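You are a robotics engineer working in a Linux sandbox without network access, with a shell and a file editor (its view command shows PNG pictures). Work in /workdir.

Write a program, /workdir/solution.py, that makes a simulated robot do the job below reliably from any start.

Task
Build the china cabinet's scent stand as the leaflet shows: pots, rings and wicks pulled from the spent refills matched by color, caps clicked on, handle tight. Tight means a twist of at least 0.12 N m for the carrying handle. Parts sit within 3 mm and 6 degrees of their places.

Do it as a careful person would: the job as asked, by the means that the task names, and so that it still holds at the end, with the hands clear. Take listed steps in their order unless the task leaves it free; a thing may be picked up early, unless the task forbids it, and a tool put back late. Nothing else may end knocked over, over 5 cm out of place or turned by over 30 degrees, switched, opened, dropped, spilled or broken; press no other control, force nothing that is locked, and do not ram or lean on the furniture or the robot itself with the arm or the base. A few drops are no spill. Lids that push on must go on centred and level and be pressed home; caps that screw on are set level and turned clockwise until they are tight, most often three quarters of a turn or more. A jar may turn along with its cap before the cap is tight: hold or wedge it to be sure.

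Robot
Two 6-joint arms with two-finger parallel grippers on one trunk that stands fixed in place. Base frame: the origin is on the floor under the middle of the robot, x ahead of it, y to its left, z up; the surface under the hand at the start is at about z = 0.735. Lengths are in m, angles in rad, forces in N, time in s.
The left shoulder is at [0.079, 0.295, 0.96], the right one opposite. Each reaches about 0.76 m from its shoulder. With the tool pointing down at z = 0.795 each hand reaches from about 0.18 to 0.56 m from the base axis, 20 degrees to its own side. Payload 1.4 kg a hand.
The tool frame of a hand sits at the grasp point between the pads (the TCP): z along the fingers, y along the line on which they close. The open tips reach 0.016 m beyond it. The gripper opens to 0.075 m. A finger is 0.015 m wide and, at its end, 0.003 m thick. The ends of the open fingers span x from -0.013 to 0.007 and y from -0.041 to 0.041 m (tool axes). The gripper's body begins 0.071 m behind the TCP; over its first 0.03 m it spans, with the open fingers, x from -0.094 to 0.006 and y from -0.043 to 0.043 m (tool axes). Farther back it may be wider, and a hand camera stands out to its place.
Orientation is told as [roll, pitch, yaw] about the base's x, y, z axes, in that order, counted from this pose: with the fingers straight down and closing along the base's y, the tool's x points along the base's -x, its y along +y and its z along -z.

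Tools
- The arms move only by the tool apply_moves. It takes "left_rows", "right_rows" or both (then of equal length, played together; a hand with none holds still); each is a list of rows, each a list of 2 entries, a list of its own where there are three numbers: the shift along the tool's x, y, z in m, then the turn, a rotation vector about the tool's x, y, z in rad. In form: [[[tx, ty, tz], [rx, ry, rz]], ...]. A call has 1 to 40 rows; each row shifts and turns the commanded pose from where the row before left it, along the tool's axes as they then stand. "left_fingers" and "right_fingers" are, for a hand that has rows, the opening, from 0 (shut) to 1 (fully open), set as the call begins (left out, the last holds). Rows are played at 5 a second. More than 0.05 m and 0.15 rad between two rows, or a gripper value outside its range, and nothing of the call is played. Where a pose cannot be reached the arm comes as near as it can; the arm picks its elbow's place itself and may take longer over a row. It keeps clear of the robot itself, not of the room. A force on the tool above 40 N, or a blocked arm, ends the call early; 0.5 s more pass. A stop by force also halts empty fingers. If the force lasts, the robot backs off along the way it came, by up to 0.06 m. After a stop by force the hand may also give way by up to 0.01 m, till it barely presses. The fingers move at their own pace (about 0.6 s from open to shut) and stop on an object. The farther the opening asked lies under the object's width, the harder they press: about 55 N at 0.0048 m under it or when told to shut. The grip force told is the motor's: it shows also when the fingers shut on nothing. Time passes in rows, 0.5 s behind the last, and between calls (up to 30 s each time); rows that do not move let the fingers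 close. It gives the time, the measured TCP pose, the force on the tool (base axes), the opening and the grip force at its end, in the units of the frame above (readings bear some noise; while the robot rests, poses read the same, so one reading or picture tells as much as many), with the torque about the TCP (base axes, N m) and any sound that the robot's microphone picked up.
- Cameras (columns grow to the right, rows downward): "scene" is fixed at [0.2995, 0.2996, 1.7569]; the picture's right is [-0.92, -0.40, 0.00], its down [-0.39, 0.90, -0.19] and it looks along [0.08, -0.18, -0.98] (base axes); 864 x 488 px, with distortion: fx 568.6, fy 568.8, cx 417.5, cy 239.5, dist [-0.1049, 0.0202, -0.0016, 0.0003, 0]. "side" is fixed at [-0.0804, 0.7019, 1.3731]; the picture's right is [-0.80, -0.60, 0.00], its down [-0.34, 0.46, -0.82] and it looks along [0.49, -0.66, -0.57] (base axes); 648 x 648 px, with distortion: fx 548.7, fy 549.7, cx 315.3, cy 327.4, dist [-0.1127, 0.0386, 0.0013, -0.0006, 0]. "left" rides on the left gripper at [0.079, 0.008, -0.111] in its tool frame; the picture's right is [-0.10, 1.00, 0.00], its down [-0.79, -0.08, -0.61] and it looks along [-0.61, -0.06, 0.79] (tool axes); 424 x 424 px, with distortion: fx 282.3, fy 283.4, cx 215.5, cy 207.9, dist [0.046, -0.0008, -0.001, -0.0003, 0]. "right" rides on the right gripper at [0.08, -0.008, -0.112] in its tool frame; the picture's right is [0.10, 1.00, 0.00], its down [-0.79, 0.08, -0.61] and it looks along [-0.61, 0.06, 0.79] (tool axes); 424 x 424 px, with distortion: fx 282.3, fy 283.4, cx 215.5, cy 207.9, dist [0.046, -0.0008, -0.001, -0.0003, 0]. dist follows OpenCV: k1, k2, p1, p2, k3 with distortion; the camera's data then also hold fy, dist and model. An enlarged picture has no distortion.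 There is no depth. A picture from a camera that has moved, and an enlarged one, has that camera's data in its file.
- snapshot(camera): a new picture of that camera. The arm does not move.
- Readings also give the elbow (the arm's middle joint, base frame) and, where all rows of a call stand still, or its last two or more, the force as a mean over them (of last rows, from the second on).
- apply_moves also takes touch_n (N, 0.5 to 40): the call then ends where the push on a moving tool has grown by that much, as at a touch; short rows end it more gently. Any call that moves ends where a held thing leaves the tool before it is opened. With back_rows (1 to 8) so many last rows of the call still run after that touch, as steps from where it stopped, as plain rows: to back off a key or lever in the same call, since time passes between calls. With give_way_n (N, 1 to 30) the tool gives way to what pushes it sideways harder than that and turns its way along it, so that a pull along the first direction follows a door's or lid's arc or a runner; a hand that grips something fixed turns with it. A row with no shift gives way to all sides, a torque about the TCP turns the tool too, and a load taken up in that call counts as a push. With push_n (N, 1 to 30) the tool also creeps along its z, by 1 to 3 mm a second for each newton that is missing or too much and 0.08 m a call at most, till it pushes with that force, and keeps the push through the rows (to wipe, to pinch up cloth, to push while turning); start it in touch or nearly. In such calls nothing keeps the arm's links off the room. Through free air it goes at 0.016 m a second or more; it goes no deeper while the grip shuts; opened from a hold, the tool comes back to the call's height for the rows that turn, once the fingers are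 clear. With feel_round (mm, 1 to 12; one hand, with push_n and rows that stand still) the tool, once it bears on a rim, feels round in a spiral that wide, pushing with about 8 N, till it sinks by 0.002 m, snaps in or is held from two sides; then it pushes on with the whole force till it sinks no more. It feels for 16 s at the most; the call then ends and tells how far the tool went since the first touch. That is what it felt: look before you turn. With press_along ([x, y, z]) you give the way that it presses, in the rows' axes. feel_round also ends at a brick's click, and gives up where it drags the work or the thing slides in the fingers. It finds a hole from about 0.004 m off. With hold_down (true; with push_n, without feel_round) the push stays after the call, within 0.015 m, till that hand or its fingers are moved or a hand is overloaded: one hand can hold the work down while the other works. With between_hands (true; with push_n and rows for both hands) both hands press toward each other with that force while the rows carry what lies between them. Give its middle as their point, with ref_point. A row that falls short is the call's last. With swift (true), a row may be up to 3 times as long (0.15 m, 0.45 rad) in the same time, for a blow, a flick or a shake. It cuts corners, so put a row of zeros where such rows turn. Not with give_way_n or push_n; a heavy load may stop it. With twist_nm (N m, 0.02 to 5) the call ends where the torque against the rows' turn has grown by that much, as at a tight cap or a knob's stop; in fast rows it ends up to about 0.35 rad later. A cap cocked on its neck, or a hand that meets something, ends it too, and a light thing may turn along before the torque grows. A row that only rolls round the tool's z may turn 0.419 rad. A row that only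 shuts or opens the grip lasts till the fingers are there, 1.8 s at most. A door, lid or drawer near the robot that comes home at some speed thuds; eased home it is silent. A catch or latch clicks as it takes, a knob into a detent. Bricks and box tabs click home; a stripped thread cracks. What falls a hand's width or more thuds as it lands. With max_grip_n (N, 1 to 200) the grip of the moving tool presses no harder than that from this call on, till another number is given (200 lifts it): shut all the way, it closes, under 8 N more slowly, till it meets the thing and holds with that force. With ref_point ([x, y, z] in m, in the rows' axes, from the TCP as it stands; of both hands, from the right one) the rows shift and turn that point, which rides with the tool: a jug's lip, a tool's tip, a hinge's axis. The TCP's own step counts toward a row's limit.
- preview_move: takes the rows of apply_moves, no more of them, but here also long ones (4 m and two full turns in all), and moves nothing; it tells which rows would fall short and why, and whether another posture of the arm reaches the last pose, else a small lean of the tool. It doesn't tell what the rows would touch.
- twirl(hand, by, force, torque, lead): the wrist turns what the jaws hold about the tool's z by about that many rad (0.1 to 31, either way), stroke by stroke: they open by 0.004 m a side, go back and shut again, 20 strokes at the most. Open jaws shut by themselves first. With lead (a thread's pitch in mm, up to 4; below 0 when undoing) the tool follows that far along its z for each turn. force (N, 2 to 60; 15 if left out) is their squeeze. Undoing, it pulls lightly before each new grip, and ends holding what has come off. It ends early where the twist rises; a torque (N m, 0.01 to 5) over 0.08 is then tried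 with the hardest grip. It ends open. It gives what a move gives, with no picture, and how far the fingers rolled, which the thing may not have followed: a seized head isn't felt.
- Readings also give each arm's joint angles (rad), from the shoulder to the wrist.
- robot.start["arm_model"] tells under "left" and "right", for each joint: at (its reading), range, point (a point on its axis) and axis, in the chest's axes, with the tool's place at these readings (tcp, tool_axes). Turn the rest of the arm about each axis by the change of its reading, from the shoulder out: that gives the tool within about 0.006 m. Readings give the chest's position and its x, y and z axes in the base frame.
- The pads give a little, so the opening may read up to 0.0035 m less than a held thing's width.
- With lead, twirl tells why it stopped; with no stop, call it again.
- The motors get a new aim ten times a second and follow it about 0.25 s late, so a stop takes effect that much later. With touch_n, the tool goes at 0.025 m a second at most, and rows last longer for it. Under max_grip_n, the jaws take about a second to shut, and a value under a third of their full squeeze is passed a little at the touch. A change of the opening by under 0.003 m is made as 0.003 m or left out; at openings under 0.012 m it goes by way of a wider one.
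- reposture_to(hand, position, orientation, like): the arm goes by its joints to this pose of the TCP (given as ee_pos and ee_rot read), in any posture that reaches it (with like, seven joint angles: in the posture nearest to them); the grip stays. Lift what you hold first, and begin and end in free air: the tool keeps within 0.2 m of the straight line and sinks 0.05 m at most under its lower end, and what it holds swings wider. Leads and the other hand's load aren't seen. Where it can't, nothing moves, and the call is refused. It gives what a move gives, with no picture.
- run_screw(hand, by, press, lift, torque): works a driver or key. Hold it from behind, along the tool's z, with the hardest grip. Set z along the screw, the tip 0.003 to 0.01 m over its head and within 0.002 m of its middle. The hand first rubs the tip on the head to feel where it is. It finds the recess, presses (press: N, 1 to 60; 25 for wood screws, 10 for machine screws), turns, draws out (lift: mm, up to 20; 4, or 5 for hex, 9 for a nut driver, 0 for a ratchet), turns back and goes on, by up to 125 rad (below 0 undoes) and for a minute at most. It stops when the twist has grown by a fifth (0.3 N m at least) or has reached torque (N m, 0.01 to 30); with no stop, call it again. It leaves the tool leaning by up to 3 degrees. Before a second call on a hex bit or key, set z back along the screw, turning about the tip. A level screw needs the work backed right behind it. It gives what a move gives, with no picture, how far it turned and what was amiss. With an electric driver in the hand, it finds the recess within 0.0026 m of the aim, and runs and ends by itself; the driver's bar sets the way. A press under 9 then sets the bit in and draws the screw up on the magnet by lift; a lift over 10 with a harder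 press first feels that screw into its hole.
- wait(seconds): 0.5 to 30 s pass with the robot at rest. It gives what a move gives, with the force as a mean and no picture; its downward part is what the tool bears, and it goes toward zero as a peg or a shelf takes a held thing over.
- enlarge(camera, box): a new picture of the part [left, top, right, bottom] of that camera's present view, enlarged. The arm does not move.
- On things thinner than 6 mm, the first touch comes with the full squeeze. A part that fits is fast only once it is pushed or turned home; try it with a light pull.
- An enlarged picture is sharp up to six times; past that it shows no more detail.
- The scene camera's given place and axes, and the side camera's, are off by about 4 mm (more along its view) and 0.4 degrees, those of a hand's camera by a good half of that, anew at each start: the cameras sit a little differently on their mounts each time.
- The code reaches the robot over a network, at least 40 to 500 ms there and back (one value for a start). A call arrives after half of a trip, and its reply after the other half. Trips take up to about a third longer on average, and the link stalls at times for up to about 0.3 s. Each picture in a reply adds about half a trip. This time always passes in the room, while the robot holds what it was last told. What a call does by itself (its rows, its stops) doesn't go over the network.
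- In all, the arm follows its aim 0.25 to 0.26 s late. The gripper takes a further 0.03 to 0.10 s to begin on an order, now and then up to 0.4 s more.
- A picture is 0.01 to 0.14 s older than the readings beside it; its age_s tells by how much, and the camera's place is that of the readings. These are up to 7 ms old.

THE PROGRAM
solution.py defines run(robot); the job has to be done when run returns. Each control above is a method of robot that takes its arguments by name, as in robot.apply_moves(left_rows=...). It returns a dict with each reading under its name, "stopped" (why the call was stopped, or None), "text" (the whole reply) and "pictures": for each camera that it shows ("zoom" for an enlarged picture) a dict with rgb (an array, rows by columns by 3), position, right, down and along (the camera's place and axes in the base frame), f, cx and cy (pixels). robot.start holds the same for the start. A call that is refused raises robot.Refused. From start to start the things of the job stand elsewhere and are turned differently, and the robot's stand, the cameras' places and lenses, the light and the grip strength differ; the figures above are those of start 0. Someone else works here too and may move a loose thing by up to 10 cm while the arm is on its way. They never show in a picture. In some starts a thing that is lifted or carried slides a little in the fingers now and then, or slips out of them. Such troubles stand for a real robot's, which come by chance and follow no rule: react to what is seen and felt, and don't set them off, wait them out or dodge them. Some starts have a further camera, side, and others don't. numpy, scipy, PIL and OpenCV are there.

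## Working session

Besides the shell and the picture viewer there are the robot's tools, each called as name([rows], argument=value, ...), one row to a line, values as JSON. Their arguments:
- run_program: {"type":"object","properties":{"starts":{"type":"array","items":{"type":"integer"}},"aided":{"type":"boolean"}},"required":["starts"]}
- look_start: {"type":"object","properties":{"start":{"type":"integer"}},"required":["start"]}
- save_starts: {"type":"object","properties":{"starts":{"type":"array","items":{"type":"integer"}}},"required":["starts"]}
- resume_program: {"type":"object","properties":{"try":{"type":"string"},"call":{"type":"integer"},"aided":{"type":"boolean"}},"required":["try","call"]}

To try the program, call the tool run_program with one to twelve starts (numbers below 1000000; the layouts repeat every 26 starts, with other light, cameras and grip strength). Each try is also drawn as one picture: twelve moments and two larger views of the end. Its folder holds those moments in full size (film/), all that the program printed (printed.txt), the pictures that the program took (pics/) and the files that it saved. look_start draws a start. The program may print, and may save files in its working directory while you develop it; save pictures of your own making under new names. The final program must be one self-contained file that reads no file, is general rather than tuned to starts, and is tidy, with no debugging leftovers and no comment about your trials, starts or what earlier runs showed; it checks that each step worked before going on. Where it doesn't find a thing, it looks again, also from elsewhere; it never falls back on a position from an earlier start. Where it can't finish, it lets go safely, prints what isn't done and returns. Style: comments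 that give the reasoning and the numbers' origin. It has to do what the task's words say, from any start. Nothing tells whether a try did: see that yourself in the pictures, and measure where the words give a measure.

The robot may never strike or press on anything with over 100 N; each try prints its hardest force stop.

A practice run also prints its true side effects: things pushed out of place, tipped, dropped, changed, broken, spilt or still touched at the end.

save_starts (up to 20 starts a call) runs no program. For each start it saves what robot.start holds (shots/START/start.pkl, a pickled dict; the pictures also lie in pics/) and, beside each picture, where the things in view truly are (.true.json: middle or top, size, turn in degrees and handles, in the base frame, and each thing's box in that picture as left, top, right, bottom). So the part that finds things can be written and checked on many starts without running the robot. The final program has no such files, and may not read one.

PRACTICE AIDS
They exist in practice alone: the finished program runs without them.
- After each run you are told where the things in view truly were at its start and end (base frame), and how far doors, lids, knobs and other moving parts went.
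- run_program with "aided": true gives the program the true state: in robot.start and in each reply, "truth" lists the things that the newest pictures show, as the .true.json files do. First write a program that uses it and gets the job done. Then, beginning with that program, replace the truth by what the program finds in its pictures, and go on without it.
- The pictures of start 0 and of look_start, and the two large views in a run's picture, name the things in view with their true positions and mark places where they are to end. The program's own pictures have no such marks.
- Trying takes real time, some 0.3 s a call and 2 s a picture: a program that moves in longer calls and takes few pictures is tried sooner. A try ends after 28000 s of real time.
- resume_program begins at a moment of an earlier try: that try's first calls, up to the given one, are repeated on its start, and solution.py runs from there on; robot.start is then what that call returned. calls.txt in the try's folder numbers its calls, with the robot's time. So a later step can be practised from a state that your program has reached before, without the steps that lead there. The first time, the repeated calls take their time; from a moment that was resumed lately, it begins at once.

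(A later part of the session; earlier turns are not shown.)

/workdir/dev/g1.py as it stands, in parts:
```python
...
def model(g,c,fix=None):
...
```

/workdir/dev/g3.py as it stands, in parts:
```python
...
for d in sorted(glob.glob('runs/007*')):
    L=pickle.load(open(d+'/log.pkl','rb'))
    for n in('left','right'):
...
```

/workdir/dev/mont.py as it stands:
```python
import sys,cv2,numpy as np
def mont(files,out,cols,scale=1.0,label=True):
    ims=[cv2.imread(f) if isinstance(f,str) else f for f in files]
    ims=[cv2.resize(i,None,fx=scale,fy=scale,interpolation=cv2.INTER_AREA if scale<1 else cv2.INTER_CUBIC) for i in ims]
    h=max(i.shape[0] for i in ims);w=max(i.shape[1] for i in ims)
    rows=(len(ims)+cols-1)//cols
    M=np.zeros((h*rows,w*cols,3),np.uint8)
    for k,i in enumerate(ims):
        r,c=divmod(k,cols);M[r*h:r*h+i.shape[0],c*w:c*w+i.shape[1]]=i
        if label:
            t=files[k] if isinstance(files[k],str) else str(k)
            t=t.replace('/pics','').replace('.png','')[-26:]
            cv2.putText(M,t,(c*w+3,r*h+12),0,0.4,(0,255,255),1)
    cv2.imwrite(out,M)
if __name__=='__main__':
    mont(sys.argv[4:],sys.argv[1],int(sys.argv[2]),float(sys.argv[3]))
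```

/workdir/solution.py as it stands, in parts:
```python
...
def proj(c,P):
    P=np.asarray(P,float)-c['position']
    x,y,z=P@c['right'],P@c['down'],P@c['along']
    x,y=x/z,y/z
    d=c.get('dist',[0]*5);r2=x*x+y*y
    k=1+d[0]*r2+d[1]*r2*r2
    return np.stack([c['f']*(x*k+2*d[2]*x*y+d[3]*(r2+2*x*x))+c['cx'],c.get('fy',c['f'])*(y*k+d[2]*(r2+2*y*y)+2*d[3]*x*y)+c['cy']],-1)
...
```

```bash
cd /workdir; mkdir -p src; cat > src/a_base.py <<'E'
import copy

import cv2
import numpy as np
from scipy.spatial.transform import Rotation

# ------------------------------------------------------------------ geometry

EYE = np.eye(3)
UP = EYE[2]
ZERO = np.zeros(3)
MM = 0.001
DEG = np.pi / 180
FINGERS_DOWN = np.diag([-1.0, 1.0, -1.0])


def turn(vector):
    return cv2.Rodrigues(np.asarray(vector, float))[0]


def turn_of(matrix):
    return Rotation.from_matrix(matrix).as_rotvec()


def norm(v):
    return np.linalg.norm(v, axis=-1)


def unit(v):
    v = np.asarray(v, float)
    return v / (norm(v)[..., None] + 1e-12)


def cross(a, b):
    a, b = np.asarray(a, float), np.asarray(b, float)
    return a[..., [1, 2, 0]] * b[..., [2, 0, 1]] - a[..., [2, 0, 1]] * b[..., [1, 2, 0]]


def flat(v):
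    return np.array([v[0], v[1], 0.0])


def heading(angle):
    return np.array([np.cos(angle), np.sin(angle), 0.0])


def angle_between(a, b):
    return np.arctan2(norm(cross(a, b)), np.dot(a, b))


def swing(a, b):
    """The shortest rotation that takes direction a to direction b."""
    axis = cross(a, b)
    if norm(axis) < 1e-9:
        axis = cross(a, EYE[np.argmin(np.abs(a))])
    return turn(unit(axis) * angle_between(a, b))


class Pose:
    def __init__(self, p=ZERO, R=EYE):
        self.p, self.R = np.array(p, float), np.array(R, float)

    def __matmul__(self, other):
        return Pose(self.p + self.R @ other.p, self.R @ other.R)

    def __call__(self, points):
        return self.p + np.asarray(points, float) @ self.R.T

    def __add__(self, shift):
        return Pose(self.p + shift, self.R)

    @property
    def z(self):
        return self.R[:, 2]

    def inv(self):
        return Pose(-self.p @ self.R, self.R.T)

    def moved(self, twist, pivot):
        """Turned about the pivot by twist[3:], then shifted by twist[:3]."""
        Q = turn(twist[3:])
        return Pose(pivot + Q @ (self.p - pivot) + twist[:3], Q @ self.R)

    def since(self, other):
        """The twist about its own origin that takes `other` here."""
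        return np.r_[self.p - other.p, turn_of(self.R @ other.R.T)]


def hand_down(yaw, lean=0.0):
    """Tool axes, fingers down; the camera is behind as seen along `yaw`, and a
    positive lean points the fingers forward (camera low, housing high)."""
    return turn(UP * yaw) @ turn([0, -lean, 0]) @ FINGERS_DOWN


# ---------------------------------------------------------------- kinematics
# Link lengths are read off robot.start["arm_model"]. Joint order here: heading,
# shoulder, elbow, wrist pitch, wrist swing, roll; signs are the same for both arms.

SHOULDER_OUT, UPPER_ARM, FOREARM = 0.020, 0.264, float(np.hypot(0.245, 0.060))
FOREARM_BEND = float(np.arctan2(0.060, 0.245))
WRIST, HAND, HAND_OFFSET = 0.074, 0.1664, 0.0439
# The joints' ranges, less a reserve; the elbow stays bent, as a straight arm is singular.
Q_LOW = np.array([-2.4, -1.2, 0.42, -1.50, -1.45, -2.02])
Q_HIGH = np.array([2.4, 2.0, 2.85, 1.50, 1.45, 2.02])


def forward(base, q):
    """Tool pose, and a point and the axis of each joint."""
    out, side = heading(q[0]), heading(q[0] + np.pi / 2)

    def along(angle):
        return out * np.sin(angle) + UP * np.cos(angle)

    pitch = q[1] + q[2] + q[3]
    shoulder = base + SHOULDER_OUT * out
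    elbow = shoulder + UPPER_ARM * along(q[1])
    wrist = elbow + FOREARM * along(q[1] + q[2] - FOREARM_BEND)
    hub = wrist + WRIST * along(pitch)
    x0 = along(pitch + np.pi / 2)
    z = np.cos(q[4]) * along(pitch) - np.sin(q[4]) * side
    x = np.cos(q[5]) * x0 + np.sin(q[5]) * cross(z, x0)
    tool = Pose(hub + HAND * z + HAND_OFFSET * x, np.stack([x, cross(z, x), z], 1))
    return tool, np.array([base, shoulder, elbow, wrist, hub, hub]), np.array([UP, side, side, side, x0, z])


def inverse(base, tool, reserve=0.0):
    """Joint angles for a tool pose, or None where it is out of range."""
    x, z = tool.R[:, 0], tool.z
    hub = tool.p - HAND * z - HAND_OFFSET * x - base
    head = np.arctan2(hub[1], hub[0])
    out, side = heading(head), heading(head + np.pi / 2)
    pitch = np.arctan2(z @ out, z[2]) % (2 * np.pi)
    r, h = hub @ out - SHOULDER_OUT - WRIST * np.sin(pitch), hub[2] - WRIST * np.cos(pitch)
    cosine = (r * r + h * h - UPPER_ARM ** 2 - FOREARM ** 2) / (2 * UPPER_ARM * FOREARM)
    if abs(cosine) > 1:
        return None
    bend = np.arccos(cosine)
    shoulder = np.arctan2(r, h) - np.arctan2(FOREARM * np.sin(bend), UPPER_ARM + FOREARM * cosine)
    x0 = out * np.cos(pitch) - UP * np.sin(pitch)
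    q = np.array([head, shoulder, bend + FOREARM_BEND, pitch - shoulder - bend - FOREARM_BEND,
                  -np.arcsin(np.clip(z @ side, -1, 1)), np.arctan2(x @ cross(z, x0), x @ x0)])
    return q if (q >= Q_LOW + reserve).all() and (q <= Q_HIGH - reserve).all() else None


# ------------------------------------------------------------------ pictures


class View:
    """A picture with its camera."""

    def __init__(self, picture, pose=None):
        self.rgb = picture["rgb"]
        self.height, self.width = self.rgb.shape[:2]
        self.smooth = cv2.GaussianBlur(self.rgb.astype(np.float32), (0, 0), 0.7)
        u, _, vt = np.linalg.svd(np.stack([picture[k] for k in ("right", "down", "along")], 1))
        self.pose = pose or Pose(picture["position"], u @ vt)
        self.f = np.array([picture["f"], picture.get("fy", picture["f"])])
        self.centre = np.array([picture["cx"], picture["cy"]])
        self.dist = np.array(picture.get("dist", np.zeros(5)), float)

    def placed(self, pose):
        other = copy.copy(self)
        other.pose = pose
        return other

    def depth(self, points):
        return (np.asarray(points) - self.pose.p) @ self.pose.z

    def pixel(self, points):
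        local = (np.asarray(points) - self.pose.p) @ self.pose.R
        xy = local[..., :2] / np.maximum(local[..., 2:], 0.005)
        r2 = np.minimum((xy * xy).sum(-1, keepdims=True), 1.5)
        k1, k2, p1, p2 = self.dist[:4]
        skew = np.array([p2, p1])
        return self.centre + self.f * (xy * (1 + k1 * r2 + k2 * r2 * r2 + 2 * (xy @ skew)[..., None]) + r2 * skew)

    def inside(self, points, border=3):
        uv = self.pixel(points)
        limit = np.array([self.width, self.height]) - 1 - border
        return ((uv > border) & (uv < limit)).all(-1) & (self.depth(points) > 0.02)

    def ray(self, uv):
        K = np.array([[self.f[0], 0, self.centre[0]], [0, self.f[1], self.centre[1]], [0, 0, 1]])
        xy = cv2.undistortPoints(np.asarray(uv, float).reshape(1, 1, 2), K, self.dist)[0, 0]
        return unit(self.pose.R @ np.r_[xy, 1])

    def on_plane(self, uv, z):
        d = self.ray(uv)
        return self.pose.p + d * (z - self.pose.p[2]) / d[2]

    def sample(self, uv, image=None):
        uv = uv.astype(np.float32)
        return cv2.remap(self.smooth if image is None else image, uv[..., 0], uv[..., 1],
                         cv2.INTER_LINEAR, borderMode=cv2.BORDER_REPLICATE)

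    def box_round(self, points, least=72):
        """A square box for enlarge that holds the points, within the picture."""
        uv = self.pixel(np.reshape(points, (-1, 3)))
        size = int(np.clip(np.ptp(uv, axis=0).max() + 2, least, min(self.width, self.height)))
        corner = np.clip((uv.min(0) + uv.max(0) - size) / 2, 0, [self.width - size, self.height - size]).astype(int)
        return [int(v) for v in (*corner, *(corner + size))]


# --------------------------------------------------------------- edge fitting
# A model's edges are rows of 12: point, tangent, a direction across the edge, and
# the change of colour expected in that direction (zeros: any change).

BRIGHTER = np.ones(3) / 3
ANY = ZERO
# Hues as the cameras show them; only the direction away from grey is used.
HUES = {name: unit(np.array(rgb, float) - np.mean(rgb)) for name, rgb in
        {"red": (170, 45, 40), "yellow": (195, 160, 40), "green": (50, 125, 60), "purple": (120, 75, 160)}.items()}


def edge_rows(points, tangents, across, change):
    return np.hstack([np.broadcast_to(a, np.shape(points)) for a in (points, tangents, across, change)])


def posed_edges(edges, pose):
    return np.hstack([pose(edges[:, :3]), edges[:, 3:6] @ pose.R.T, edges[:, 6:9] @ pose.R.T, edges[:, 9:]])


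def spokes(n):
    a = np.linspace(0, 2 * np.pi, n, endpoint=False)
    return np.stack([np.cos(a), np.sin(a), 0 * a], 1)


def edge_normals(view, edges):
    points = edges[:, :3]
    uv = view.pixel(points)
    normal = unit(view.pixel(points + 1e-4 * edges[:, 3:6]) - uv)[:, ::-1] * [1, -1]
    outward = ((view.pixel(points + 1e-4 * edges[:, 6:9]) - uv) * normal).sum(1)
    return uv, normal * np.where(outward < 0, -1, 1)[:, None]


def seek_edges(view, edges, reach):
    """How far along its normal each edge lies in the picture, and whether it was found."""
    uv, normal = edge_normals(view, edges)
    steps = np.arange(-reach - 1, reach + 1.01, 0.5)
    line = uv[:, None] + normal[:, None] * steps[None, :, None]
    along = (normal[:, ::-1] * [-1, 1])[:, None]
    profile = (view.sample(line - along) + view.sample(line) + view.sample(line + along)) / 3
    slope, steps, change = profile[:, 2:] - profile[:, :-2], steps[1:-1], edges[:, None, 9:]
    # Edges of any polarity are capped, so that a glint does not outbid a nearer, faint outline.
    strength = np.where(change.any(2), (slope * change).sum(2), norm(slope) / np.sqrt(3))
    peak = np.zeros(strength.shape, bool)
    peak[:, 1:-1] = (strength[:, 1:-1] >= strength[:, :-2]) & (strength[:, 1:-1] >= strength[:, 2:])
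    merit = np.where(change.any(2), strength, np.sqrt(np.abs(strength))) * peak * np.exp(-0.5 * (steps / reach) ** 2)
    k, i = np.clip(merit.argmax(1), 1, len(steps) - 2), np.arange(len(uv))
    a, b, c = strength[i, k - 1], strength[i, k], strength[i, k + 1]
    offset = steps[k] + 0.25 * np.clip((a - c) / np.minimum(a - 2 * b + c, -1e-6), -2, 2)
    return uv, normal, offset, peak[i, k] & (b > 2.0)  # 2 grey levels a pixel is above the grain


class Fit:
    """Fits a rigid model to one or more views.

    model(eye) gives the edges that face an eye (in the model's frame); shown(view, points)
    tells which points nothing else hides. `spread` is the prior's covariance, or its six
    deviations, for a twist about `pivot`; `reaches` are the search ranges in pixels.
    """

    def __init__(self, views, model, pose, spread, reaches, pivot=None, shown=None, start=None):
        views = views if isinstance(views, list) else [views]
        pivot = pose.p if pivot is None else pivot
        spread = np.asarray(spread, float)
        prior = np.linalg.inv(np.diag(spread ** 2) if spread.ndim == 1 else spread)
        twist = np.zeros(6) if start is None else np.array(start, float)
        self.information, self.hits, self.count = np.zeros((6, 6)), 0, 0
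        for reach in reaches:
            now = pose.moved(twist, pivot)
            blocks = [self.linearise(v, model, now, pivot + twist[:3], reach, shown) for v in views]
            J, miss = np.vstack([b[0] for b in blocks]), np.concatenate([b[1] for b in blocks])
            step = np.zeros(6)
            for scale in (reach, reach / 2, reach / 4, reach / 4):
                weight = 1 / (1 + ((miss - J @ step) / max(scale, 0.6)) ** 2) ** 2
                self.information = (J.T * weight) @ J
                step = np.linalg.solve(self.information + prior, (J.T * weight) @ miss - prior @ twist)
            twist = np.r_[twist[:3] + step[:3], turn_of(turn(step[3:]) @ turn(twist[3:]))]
            self.hits, self.count = int((np.abs(miss - J @ step) < 0.9).sum()), sum(b[2] for b in blocks)
        self.twist, self.pose = twist, pose.moved(twist, pivot)
        self.covariance = np.linalg.inv(self.information + prior)
        self.share = self.hits / max(self.count, 12)

    @staticmethod
    def linearise(view, model, pose, pivot, reach, shown):
        edges = posed_edges(model(pose.inv()(view.pose.p)), pose)
        edges = edges[view.inside(edges[:, :3])]
        if shown and len(edges):
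            edges = edges[shown(view, edges[:, :3])]
        if not len(edges):
            return np.zeros((0, 6)), np.zeros(0), 0
        uv, normal, offset, found = seek_edges(view, edges, reach)
        points = edges[:, :3]
        G = np.stack([((view.pixel(points + 1e-5 * e) - uv) * normal).sum(1) * 1e5 for e in EYE], 1)
        return np.hstack([G, cross(points - pivot, G)])[found], offset[found], len(edges)


def spreads(shift, rotation):
    return np.r_[np.broadcast_to(shift, 3), np.broadcast_to(rotation, 3)]


E
cat > src/b_models.py <<'E'
# --------------------------------------------------------------------- models
# Sizes were measured from enlarged pictures of the parts. Heights are in the base frame.

TABLE_Z, MAT_Z, PLATE_Z = 0.735, 0.743, 0.755
PLATE_HALF, RING_OUT, RING_TOP = 0.0745, 0.043, 0.0072
RING_CORNERS = {"red": (-1, 1), "yellow": (1, 1), "green": (-1, -1), "purple": (1, -1)}


def stand_edges(eye, corners=RING_CORNERS):
    """Rings (outer wall, chamfer, inner wall) and the plate's far edges; origin on the plate."""
    out, e = [], spokes(40)
    for colour, corner in corners.items():
        for radius, z, sign, low, high in ((0.0245, RING_TOP, -1, -99, -0.05), (0.0245, 0, -1, 0.05, 99),
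                                           (0.0198, 0, 1, -99, -0.05), (0.0214, RING_TOP, 1, 1.0, 99),
                                           (0.0198, 0.0053, 1, 0.05, 0.7)):
            points = np.r_[corner, 0] * RING_OUT + radius * e + z * UP
            facing = ((eye - points) * e).sum(1) / max(eye[2] - z, 0.005)
            out.append(edge_rows(points, cross(UP, e), e, sign * HUES[colour])[(facing > low) & (facing < high)])
    for e in spokes(4):
        if eye @ e < PLATE_HALF:
            along = cross(UP, e)
            out.append(edge_rows(PLATE_HALF * e + np.linspace(-0.068, 0.068, 30)[:, None] * along, along, e, -BRIGHTER))
    return np.vstack(out)


def finger_edges(eye):
    """Outline of the fully open fingers as the hand's camera sees it (tool frame, mm)."""
    inner = np.array([(-8.9, 37.6, 12), (-14.6, 37.3, 4), (-20.4, 37.3, -4), (-26.2, 37.45, -12)]) * MM
    outer = np.array([(6, 40.55, 12), (6, 41.6, 6), (6, 42.65, 0), (6, 47.3, -18), (6, 49.85, -24),
                      (6, 52.35, -30), (6, 54.9, -36), (6, 57.4, -42)]) * MM
    tip = np.array([(5.5, y, 15.4) for y in (38.3, 38.5, 38.7)]) * MM
    out = []
    for side in (-1, 1):
        for points, across in ((inner, -side * EYE[1]), (outer, side * EYE[1]), (tip, UP)):
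            points = points * [1, side, 1]
            out.append(edge_rows(points, unit(np.gradient(points, axis=0)), across, BRIGHTER))
    return np.vstack(out)


E
cat > src/d_arm.py <<'E'
# ------------------------------------------------------------------- the arms

STILL = [[0, 0, 0], [0, 0, 0]]
FULL_OPENING = 0.075
# What the readings miss, as 16 numbers: six joint offsets, the sag of four joints (rad per
# N m of their load), a shift of the whole arm, and a turn of the camera on its mount.
ERROR_MEAN = np.r_[np.zeros(6), 0.0005, 0.003, 0.002, 0.0005, np.zeros(6)]
ERROR_SPREAD = np.r_[np.array([1, 1, 1.2, 2.5, 2.5, 3]) * DEG, 0.0007, 0.0012, 0.002, 0.0015,
                     [8 * MM] * 3, [0.25 * DEG] * 3]
UNEXPLAINED = np.diag(spreads(0.7 * MM, 0.15 * DEG) ** 2)  # what that model leaves over


class Arm:
    """One arm: its readings, where it truly is, and its moves. Poses are true ones unless
    they are called `read` or `aim` (the commanded pose)."""

    def __init__(self, robot, name):
        self.robot, self.name = robot, name
        self.side = 1 if name == "left" else -1
        self.base = np.array(robot.start["arm_model"][name]["point"][0]) * [1, 1, 0] + robot.start["chest position"]
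        self.errors, self.covariance = ERROR_MEAN.copy(), np.diag(ERROR_SPREAD ** 2)
        self.local = np.zeros(6)
        self.take(robot.start)
        self.aim = self.read
        self.wide = View(robot.start["pictures"][name])
        self.mount = self.read.inv() @ self.wide.pose

    def take(self, reply):
        name, sign = self.name, -self.side
        self.read = Pose(reply[name + "_ee_pos"],
                         Rotation.from_euler("xyz", reply[name + "_ee_rot"]).as_matrix() @ FINGERS_DOWN)
        j = reply[name + "_joint angles"]
        self.q = np.array([sign * j[0], j[1], j[3], j[4], sign * (j[5] - np.pi / 2), sign * j[6]])
        self.force = np.array(reply.get(name + "_mean force", reply[name + "_wrist_force"]))
        self.torque = np.array(reply[name + "_ft_torque"])
        self.width, self.reply = reply[name + "_width"], reply
        return reply

    # ---- where the hand truly is

    def error(self, q):
        """Twist from the read pose to the true one, and its derivative by the 16 numbers."""
        tool, points, axes = forward(self.base, q)
        # Rough link weights (N) are enough: the sag coefficients take up their scale.
        centres = np.vstack([(points[1:4] + points[2:5]) / 2, points[4], points[4] + 0.07 * tool.z])
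        weights = np.array([15, 10, 5, 4, 7])[:, None] * -UP
        load = np.array([cross(centres[j - 1:] - points[j], weights[j - 1:]).sum(0) @ axes[j] for j in range(1, 5)])
        true = forward(self.base, q + self.errors[:6] + np.r_[0, self.errors[6:10] * load, 0])[0] + self.errors[10:13]
        joints = np.vstack([cross(axes, tool.p - points).T, axes.T])
        J = np.hstack([joints, joints[:, 1:5] * load, np.eye(6)[:, :3], np.vstack([0 * EYE, tool.R])])
        return true.since(tool), J

    @property
    def pose(self):
        return self.read.moved(self.error(self.q)[0] + self.local, self.read.p)

    @property
    def camera(self):
        """The camera in the tool frame."""
        return Pose(R=turn(self.errors[13:])) @ self.mount

    def joints_for(self, target, reserve=0.0):
        """Joint readings at which the hand truly is at the target, or None."""
        q = inverse(self.base, target, -0.2)
        for limit in (-0.1, reserve):
            if q is None:
                return None
            q = inverse(self.base, target.moved(-self.error(q)[0] - self.local, target.p), limit)
        return q

    def look(self, points=None, least=72):
        """A picture of the hand's camera, enlarged round the points if there are any."""
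        pose = self.pose @ self.camera
        if points is None:
            return View(self.robot.snapshot(camera=self.name)["pictures"][self.name], pose)
        box = self.wide.placed(pose).box_round(points, least)
        return View(self.robot.enlarge(camera=self.name, box=box)["pictures"]["zoom"], pose)

    def find_fingers(self, views):
        """Corrects the camera's place on the hand. In the mean of several pictures the room
        blurs away and the open fingers stay sharp."""
        mean = self.wide.placed(self.mount)
        mean.smooth = np.mean([v.smooth for v in views], 0)
        fit = Fit(mean, finger_edges, Pose(), spreads(6 * MM, 0.23 * DEG), (12, 8, 5, 3, 2))
        if fit.share > 0.6:
            self.mount = self.mount + -fit.twist[:3]
        return fit.share > 0.6

    def locate(self, view, model, pose, shown=None, start=None):
        """Finds the hand from a picture of a model whose pose is known, learns from that,
        and returns the view with its camera put right (None if the model wasn't seen)."""
        twist, J = self.error(self.q)
        tool = self.read.moved(twist, self.read.p)
        view = view.placed(tool @ self.camera)
        prior = J @ self.covariance @ J.T + UNEXPLAINED
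        blur = np.sqrt(np.trace(prior[3:, 3:])) * view.f[0]
        reaches = (12, 8, 5, 3, 2, 2) if blur > 4 else (6, 4, 3, 2)
        fit = Fit(view, model, pose, prior, reaches, tool.p, shown, start and start(view, tool.p))
        if fit.hits < 30 or fit.share < 0.4:
            return None
        # The model seeming to move one way is the hand having moved the other way.
        true = pose @ fit.pose.inv() @ tool
        gain = self.covariance @ J.T @ np.linalg.inv(prior)
        self.errors = self.errors + gain @ true.since(tool)
        self.covariance = self.covariance - gain @ (prior - fit.covariance) @ gain.T
        camera = true @ tool.inv() @ view.pose
        self.local = (camera @ self.camera.inv()).since(self.read) - self.error(self.q)[0]
        return view.placed(camera)

    # ---- moves

    def play(self, aims, opening=None, **options):
        """Plays commanded poses as rows. Returns why it stopped, or None."""
        for first in range(0, len(aims), 40):
            part, rows, last = aims[first:first + 40], [], self.aim
            for aim in part:
                step = last.inv() @ aim
                rows.append([step.p.tolist(), turn_of(step.R).tolist()])
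                last = aim
            if opening is not None:
                options[self.name + "_fingers"] = float(np.clip(opening / FULL_OPENING, 0, 1))
            reply = self.take(self.robot.apply_moves(**{self.name + "_rows": rows}, **options))
            self.aim = last
            if reply["stopped"] or "fell short" in reply["text"]:
                self.aim = self.read
                return reply["stopped"] or "fell short"
        return None

    def line(self, aim, step=0.02):
        """Commanded poses from the present one straight to `aim`, eased at both ends."""
        twist = aim.since(self.aim)
        n = int(np.ceil(max(norm(twist[:3]) / step, norm(twist[3:]) / min(4 * step, 0.09), 1e-6)))
        shares = (1 - np.cos(np.pi * np.arange(1, n + 1) / n)) / 2
        return [self.aim.moved(twist * s, self.aim.p) for s in shares]

    def aim_for(self, target):
        guess = inverse(self.base, target, -0.2)
        aim = target.moved(-self.error(self.q if guess is None else guess)[0] - self.local, target.p)
        guess = inverse(self.base, aim, -0.2)
        return aim if guess is None else target.moved(-self.error(guess)[0] - self.local, target.p)

    def go(self, target, step=0.02, **options):
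        return self.play(self.line(self.aim_for(target), step), **options)

    def shift(self, vector, step=0.02, **options):
        return self.play(self.line(self.aim + vector, step), **options)

    def settle(self, target, within=0.6 * MM, point=ZERO, tries=6):
        """In free air: nudges the command until a point of the tool is at its target.
        Friction leaves about 1 mm after each move, so this may take a few."""
        for _ in range(tries):
            now = self.pose
            miss, twist = target(point) - now(point), target.since(now)[3:]
            if norm(miss * [1, 1, 0.4]) < within and norm(twist) < 0.8 * DEG:
                break
            self.play(self.line(self.aim.moved(np.r_[0.75 * miss, 0.7 * twist], self.aim(point)), 0.004))

    def grip(self, opening, **options):
        return self.play([self.aim], opening, **options)


def ring_shift(view, stand, pivot, span=40):
    """First guess for a hand not yet calibrated: the turn about the camera that best lays
    the rings of the model on their colours. 40 px are 8 degrees."""
    steps = np.arange(-span, span + 1, 2.0)
    shifts = np.stack(np.meshgrid(steps, steps), -1).reshape(-1, 2)
    blurred, score = cv2.GaussianBlur(view.smooth, (0, 0), 2.5), 0
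    for colour, corner in RING_CORNERS.items():
        hue = np.clip(blurred @ HUES[colour].astype(np.float32), 0, 40)
        for radius, sign in ((0.022, 1), (0.010, -1)):
            uv = view.pixel(stand(np.r_[corner, 0] * RING_OUT + radius * spokes(16) + 0.005 * UP))
            score = score + sign * view.sample(uv[None] + shifts[:, None], hue).sum(1)
    rotation = cross(unit(stand.p - view.pose.p), view.ray(view.pixel(stand.p) + shifts[np.argmax(score)]))
    return np.r_[cross(rotation, pivot - view.pose.p), rotation]


E
cat > dev/xb.py <<'E'
import pickle
np.set_printoptions(precision=4,suppress=True,linewidth=200)
LOG=[]
def keep(tag,view,**k):
    v=copy.copy(view);v.smooth=None
    LOG.append(dict(tag=tag,rgb=view.rgb,p=view.pose.p,R=view.pose.R,f=view.f,c=view.centre,dist=view.dist,**k));return view
def save(): pickle.dump(LOG,open('log.pkl','wb'))
def find(r,name): return [t for t in r['truth'] if name in t['name']]
def tr(robot,name,cam='side'):
    r=robot.snapshot(camera=cam);return [(t['centre'],t['tilt'],t['yaw']) for t in find(r,name)]
def st(a,tag,why=None):
    extra=[l for l in a.reply['text'].split('\n') if not l.startswith(('left_','right_','chest','t:','left joints','right joints'))]
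    print(tag,'t',a.reply['t'],'p',a.pose.p,'lag',np.round((a.aim.p-a.read.p)*1e3,1),'F',np.round(a.force,1),'T',a.torque,'w',a.width,a.reply[a.name+'_gripper_force'],'|',' ; '.join(extra)[:400])
def jgo(a,target,step=0.1,**k):
    q0=inverse(a.base,a.aim,-0.3);q1=a.joints_for(target);assert q1 is not None,'unreachable'
    a.local=np.zeros(6)
    n=int(np.ceil(np.abs(q1-q0).sum()/step))+1
    return a.play([forward(a.base,q0+(q1-q0)*(1-np.cos(np.pi*i/n))/2)[0] for i in range(1,n+1)],**k)
def calib(a,stand):
    views=[];todo=[]
    out=np.arctan2(*(stand.p-a.base)[[1,0]])
    for yaw,lean,back in((0,.15,.06),(.9,0,.09),(1.5,.1,.1),(0,.55,.12),(-.9,0,.09),(-1.5,.1,.1)):
        R=turn(heading(out+np.pi/2)*-lean)@hand_down(out+yaw)
        jgo(a,Pose(stand.p-heading(out)*back+UP*0.17,R));v=a.look();views.append(v)
        if len(views)==1: a.find_fingers(views)
        w=a.locate(v,stand_edges,stand,start=lambda v,p:ring_shift(v,stand,p))
        print('cal',w is not None,a.local[:3]*1e3,a.local[3:]/DEG)
        if len(views)==3: print(a.find_fingers(views))
    print(a.errors[:6]/DEG,a.errors[10:13]*1e3)
def park(a): jgo(a,Pose([0.2,0.45*a.side,1.0],hand_down(0)))
def setup(robot):
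    s=robot.start;hd=np.array(find(s,'handle')[0]['centre']);stand=Pose([hd[0]-0.135,hd[1],PLATE_Z])
    L,R=Arm(robot,'left'),Arm(robot,'right');return L,R,stand
def fixed_zoom(robot,cam,P,rad,tag):
    v=View(robot.start['pictures'][cam]);P=np.array(P);r=robot.enlarge(camera=cam,box=v.box_round(P+rad*np.vstack([EYE,-EYE]),60));return keep(tag,View(r['pictures']['zoom']),truth=r.get('truth'))
E
cat > dev/e5.py <<'E'
def run(robot):
    try: main(robot)
    finally: save()
def main(robot):
    L,R,stand=setup(robot);s=robot.start
    park(R);calib(L,stand);a=L
    P=np.array(find(s,'green scent')[0]['centre']);P[2]=MAT_Z
    Rg=hand_down(-0.3)
    jgo(a,Pose(P+UP*0.12,Rg));keep('above',a.look(P+UP*.03+0.05*np.vstack([EYE,-EYE])))
    g=Pose(P+UP*0.042,Rg);a.go(g);a.settle(g);st(a,'at');keep('pre',a.look())
    a.grip(0,max_grip_n=25);st(a,'grip');keep('held',a.look())
    a.shift(UP*0.08);st(a,'lift');print(tr(robot,'green scent'));keep('held',a.look(a.pose([0,0,0.01])+0.045*np.vstack([EYE,-EYE])),tool=(a.pose.p,a.pose.R))
    held=g.inv()@Pose(P)
    ring=Pose(stand([-.043,-.043,0]));T=Pose(ring.p,turn(UP*-0.3))@held.inv()
    T=Pose(T.p,T.R);a.go(T+UP*0.07);a.go(T+UP*0.02)
    v=a.locate(a.look(),stand_edges,stand);print('loc',v is not None,a.local*1e3);keep('ring',v)
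    a.settle(T+UP*0.012);st(a,'over');print(tr(robot,'green scent'))
    for i in range(6): a.shift(-UP*0.004);st(a,'down')
    print(tr(robot,'green scent'));a.grip(0.055);st(a,'open');a.shift(UP*0.08);print(tr(robot,'green scent'),ring.p)
    keep('placed',a.look(ring.p+UP*.03+0.05*np.vstack([EYE,-EYE])))
    # wick
    W=np.array(find(s,'red wick')[0]['centre']);W[2]=0.828
    Rg=hand_down(0.2);jgo(a,Pose(W+UP*0.06,Rg),opening=0.03)
    g=Pose(W-UP*0.004,Rg);a.go(g+UP*0.03);a.settle(g+UP*0.03);keep('wick',a.look(W-UP*.02+0.04*np.vstack([EYE,-EYE])));a.go(g);a.settle(g);st(a,'at')
    a.grip(0,max_grip_n=20);st(a,'grip');keep('wick',a.look(W-UP*.02+0.04*np.vstack([EYE,-EYE])))
    for i in range(5): a.shift(UP*0.005);st(a,'pull');print(tr(robot,'red wick','side'),tr(robot,'cherry','side'))
    fixed_zoom(robot,'side',W-UP*.03,0.07,'pull')
E
cat > dev/b.sh <<'E'
#!/bin/bash
# experiment build: library + helpers + given experiment file
cd /workdir; cat src/[a-f]_*.py dev/xb.py dev/$1 > solution.py; python3 -m py_compile solution.py
E
chmod +x dev/b.sh; dev/b.sh e5.py
```

```text
(no output)
```

run_program(starts=[5], aided=true)

```text
start 5: the program ran to its end; ended at 109 s after 74 calls; force stops 0; side effects: wick cherry is still touched; picture: runs/008_start5/film.png
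truly, at the start (base frame, m): yellow scent pot middle [0.368, -0.119, 0.773], turned 162.0 degrees; yellow wick middle [0.365, 0.282, 0.788], turned -99.0 degrees; purple scent pot middle [0.337, 0.189, 0.773], turned 101.0 degrees; purple wick middle [0.365, -0.188, 0.788], turned -93.0 degrees; red scent pot middle [0.473, -0.069, 0.773], turned -84.0 degrees; red wick middle [0.44, 0.377, 0.788], turned -87.0 degrees; green scent pot middle [0.434, 0.17, 0.773], turned 146.0 degrees; green wick middle [0.44, -0.283, 0.788], turned -81.0 degrees; pierced cap middle [0.497, 0.189, 0.759], turned 103.0 degrees; pierced cap middle [0.606, -0.034, 0.759], turned 100.0 degrees; pierced cap middle [0.58, 0.276, 0.759], turned 156.0 degrees; pierced cap middle [0.552, -0.176, 0.759], turned -153.0 degrees; carrying handle middle [0.565, 0.047, 0.808], turned 0.0 degrees; lilac refill bottle middle [0.365, -0.188, 0.773], turned -93.0 degrees; cherry refill bottle middle [0.44, 0.377, 0.773], turned -87.0 degrees; lemon refill bottle middle [0.365, 0.282, 0.773], turned -99.0 degrees
truly, at the end (base frame, m): yellow scent pot middle [0.368, -0.119, 0.773], turned 162.0 degrees; yellow wick middle [0.365, 0.282, 0.788], turned -99.0 degrees; purple scent pot middle [0.337, 0.189, 0.773], turned 101.0 degrees; purple wick middle [0.365, -0.188, 0.788], turned -93.0 degrees; red scent pot middle [0.473, -0.069, 0.773], turned -84.0 degrees; red wick middle [0.44, 0.374, 0.81], turned -88.0 degrees; green scent pot middle [0.386, 0.004, 0.789], turned 129.0 degrees; green wick middle [0.44, -0.283, 0.788], turned -81.0 degrees; pierced cap middle [0.492, 0.188, 0.759], turned -168.0 degrees; pierced cap middle [0.601, -0.035, 0.759], turned -171.0 degrees; pierced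 cap middle [0.581, 0.277, 0.759], turned 72.0 degrees; pierced cap middle [0.552, -0.175, 0.759], turned 123.0 degrees; carrying handle middle [0.565, 0.047, 0.808], turned 0.0 degrees; cherry refill bottle middle [0.44, 0.374, 0.795], turned -88.0 degrees; lemon refill bottle middle [0.365, 0.282, 0.773], turned -99.0 degrees; pink napkin middle [0.623, 0.544, 0.764], its own corners [[0.515, 0.609, 0.747], [0.592, 0.537, 0.736], [0.704, 0.492, 0.736], [0.634, 0.587, 0.756]], 15% lying open
3 -1.3  1. ] F [-1.2  0.4 -0.1] T [ 0.03  0.02 -0.01] w 0.0413 21.0 | 
lift t 61.2 p [0.4316 0.1704 0.861 ] lag [ 2.5 -1.1  4. ] F [-5.3  1.3 -1.8] T [ 0.   -0.03 -0.04] w 0.0413 21.3 | 
[([0.432, 0.17, 0.85], 0, 146.0)]
loc True [ 0.1525  0.9658 -0.0856  1.0282 -1.0861  1.3878]
over t 73.0 p [0.3861 0.005  0.8069] lag [ 1.3 -2.7  5.8] F [-2.4  1.6 -0.2] T [-0.04 -0.01 -0.01] w 0.0413 20.4 | 
[([0.385, 0.004, 0.795], 0, 129.0)]
down t 74.5 p [0.3857 0.0044 0.8056] lag [ 1.7 -2.1  3.1] F [-4.1  3.7 -0.5] T [ 0.01 -0.02  0.01] w 0.0413 20.9 | 
down t 75.5 p [0.3879 0.0042 0.8045] lag [-0.5 -1.8  0.3] F [ 1.1 -2.7 -1.1] T [-0.02  0.03  0.02] w 0.0413 20.9 | 
down t 76.5 p [0.3872 0.0033 0.8021] lag [ 0.2 -0.9 -1.3] F [-1.   0.3 -0.7] T [ 0.02  0.03 -0.05] w 0.0413 20.6 | 
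down t 77.5 p [0.3873 0.0033 0.801 ] lag [ 0.1 -0.9 -4.2] F [ 1.3 -0.2  1.6] T [0.01 0.   0.02] w 0.0413 21.0 | 
down t 78.5 p [0.387  0.0028 0.8008] lag [ 0.4 -0.5 -8. ] F [-0.1  0.2  3.2] T [-0.02  0.02  0.01] w 0.0413 20.8 | 
down t 79.5 p [0.3868 0.0025 0.8004] lag [  0.6  -0.1 -11.6] F [-1.1  1.9  5.4] T [ 0.04  0.09 -0.02] w 0.0413 20.6 | 
[([0.387, 0.003, 0.79], 0, 129.0)]
open t 81.7 p [0.3872 0.004  0.8017] lag [  0.2  -1.6 -12.9] F [-2.2  2.  -0.2] T [-0.01 -0.02  0.05] w 0.0552 0.1 | 
[([0.386, 0.004, 0.789], 0, 129.0)] [0.387 0.004 0.755]
at t 95.0 p [0.4403 0.377  0.8244] lag [-1.5 -1.  -2.7] F [ 0.  -0.2  0.2] T [ 0.02 -0.01  0.01] w 0.0295 0.1 | 
grip t 98.2 p [0.4394 0.3766 0.8212] lag [-0.6 -0.6  0.5] F [-0.5  0.1  0.1] T [-0.02 -0.02 -0.01] w 0.0058 22.5 | 
pull t 99.7 p [0.4382 0.3765 0.8221] lag [ 0.6 -0.5  4.6] F [-0.2  0.  -0.7] T [ 0.01 -0.02  0.02] w 0.0058 22.6 | 
[([0.44, 0.374, 0.789], 1, -88.0)] [([0.44, 0.374, 0.775], 1, -88.0)]
pull t 101.7 p [0.4383 0.3768 0.8263] lag [ 0.6 -0.8  5.3] F [-0.4  0.1 -1. ] T [ 0.   -0.03 -0.04] w 0.0058 22.6 | 
[([0.439, 0.374, 0.793], 1, -88.0)] [([0.439, 0.374, 0.778], 1, -88.0)]
pull t 103.7 p [0.4379 0.3764 0.8326] lag [ 1.  -0.4  4. ] F [-0.7 -0.2 -0.5] T [-0.01 -0.05 -0.02] w 0.0058 22.5 | 
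[([0.439, 0.374, 0.8], 1, -88.0)] [([0.439, 0.374, 0.785], 1, -88.0)]
pull t 105.6 p [0.439  0.3765 0.8374] lag [-0.  -0.5  4.2] F [-0.2 -0.3 -1.5] T [ 0.01  0.   -0.01] w 0.0058 22.7 | 
[([0.44, 0.374, 0.804], 1, -88.0)] [([0.44, 0.374, 0.79], 1, -88.0)]
pull t 107.5 p [0.4391 0.3758 0.8426] lag [-0.1  0.2  3.9] F [-5.8  0.  -1. ] T [ 0.02 -0.05 -0.05] w 0.0058 22.9 | 
[([0.44, 0.374, 0.81], 1, -88.0)] [([0.44, 0.374, 0.795], 1, -88.0)]
```

```bash
cd /workdir; cat > dev/show.py <<'E'
import sys,pickle,glob;sys.path.insert(0,'/workdir/dev')
from mont import mont
d=sorted(glob.glob('/workdir/runs/*'))[-1] if sys.argv[1]=='-' else sys.argv[1]
L=pickle.load(open(d+'/log.pkl','rb'));tags=sys.argv[4:]
L=[l for l in L if not tags or l['tag'] in tags]
import cv2
ims=[cv2.resize(l['rgb'][...,::-1],None,fx=424/l['rgb'].shape[0],fy=424/l['rgb'].shape[0],interpolation=cv2.INTER_AREA) for l in L]
ims=[i[:,(i.shape[1]-424)//2:][:,:424].copy() for i in ims]
for i,l in zip(ims,L): cv2.putText(i,l['tag'],(30,14),0,.5,(0,255,255),1)
mont(ims,'/workdir/pics/m1.png',int(sys.argv[2]),float(sys.argv[3]))
E
d=$(ls -d runs/* | tail -1); head -22 $d/printed.txt | cut -c1-250; python3 dev/show.py - 5 0.8
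```

```text
cal True [-0.0713  0.0616 -0.0727] [ 0.0053 -0.0203 -0.0029]
cal True [-0.1117 -0.5526 -0.2235] [-0.0501 -0.0162 -0.1116]
cal True [-0.311  -0.2338  0.2138] [-0.0392  0.0348 -0.0461]
True
cal True [0.175  0.4235 0.1248] [-0.0043 -0.0263  0.0256]
cal True [ 0.2827  0.0109 -0.3416] [-0.0143  0.0026  0.0586]
cal True [ 0.0549  0.1757 -0.3521] [0.0099 0.0521 0.0587]
[ 0.2752 -0.6025  0.1226 -2.5112 -0.7903  1.1371] [-8.2298 -3.7622 -0.7439]
at t 55.9 p [0.4336 0.1696 0.7839] lag [ 0.1 -0.2  1.7] F [ 1.2 -0.4  1.2] T [ 0.01  0.04 -0.04] w 0.075 0.1 | 
grip t 59.1 p [0.4334 0.1707 0.7846] lag [ 0.3 -1.3  1. ] F [-1.2  0.4 -0.1] T [ 0.03  0.02 -0.01] w 0.0413 21.0 | 
lift t 61.2 p [0.4316 0.1704 0.861 ] lag [ 2.5 -1.1  4. ] F [-5.3  1.3 -1.8] T [ 0.   -0.03 -0.04] w 0.0413 21.3 | 
[([0.432, 0.17, 0.85], 0, 146.0)]
loc True [ 0.1525  0.9658 -0.0856  1.0282 -1.0861  1.3878]
over t 73.0 p [0.3861 0.005  0.8069] lag [ 1.3 -2.7  5.8] F [-2.4  1.6 -0.2] T [-0.04 -0.01 -0.01] w 0.0413 20.4 | 
[([0.385, 0.004, 0.795], 0, 129.0)]
down t 74.5 p [0.3857 0.0044 0.8056] lag [ 1.7 -2.1  3.1] F [-4.1  3.7 -0.5] T [ 0.01 -0.02  0.01] w 0.0413 20.9 | 
down t 75.5 p [0.3879 0.0042 0.8045] lag [-0.5 -1.8  0.3] F [ 1.1 -2.7 -1.1] T [-0.02  0.03  0.02] w 0.0413 20.9 | 
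down t 76.5 p [0.3872 0.0033 0.8021] lag [ 0.2 -0.9 -1.3] F [-1.   0.3 -0.7] T [ 0.02  0.03 -0.05] w 0.0413 20.6 | 
down t 77.5 p [0.3873 0.0033 0.801 ] lag [ 0.1 -0.9 -4.2] F [ 1.3 -0.2  1.6] T [0.01 0.   0.02] w 0.0413 21.0 | 
down t 78.5 p [0.387  0.0028 0.8008] lag [ 0.4 -0.5 -8. ] F [-0.1  0.2  3.2] T [-0.02  0.02  0.01] w 0.0413 20.8 | 
down t 79.5 p [0.3868 0.0025 0.8004] lag [  0.6  -0.1 -11.6] F [-1.1  1.9  5.4] T [ 0.04  0.09 -0.02] w 0.0413 20.6 | 
[([0.387, 0.003, 0.79], 0, 129.0)]
```

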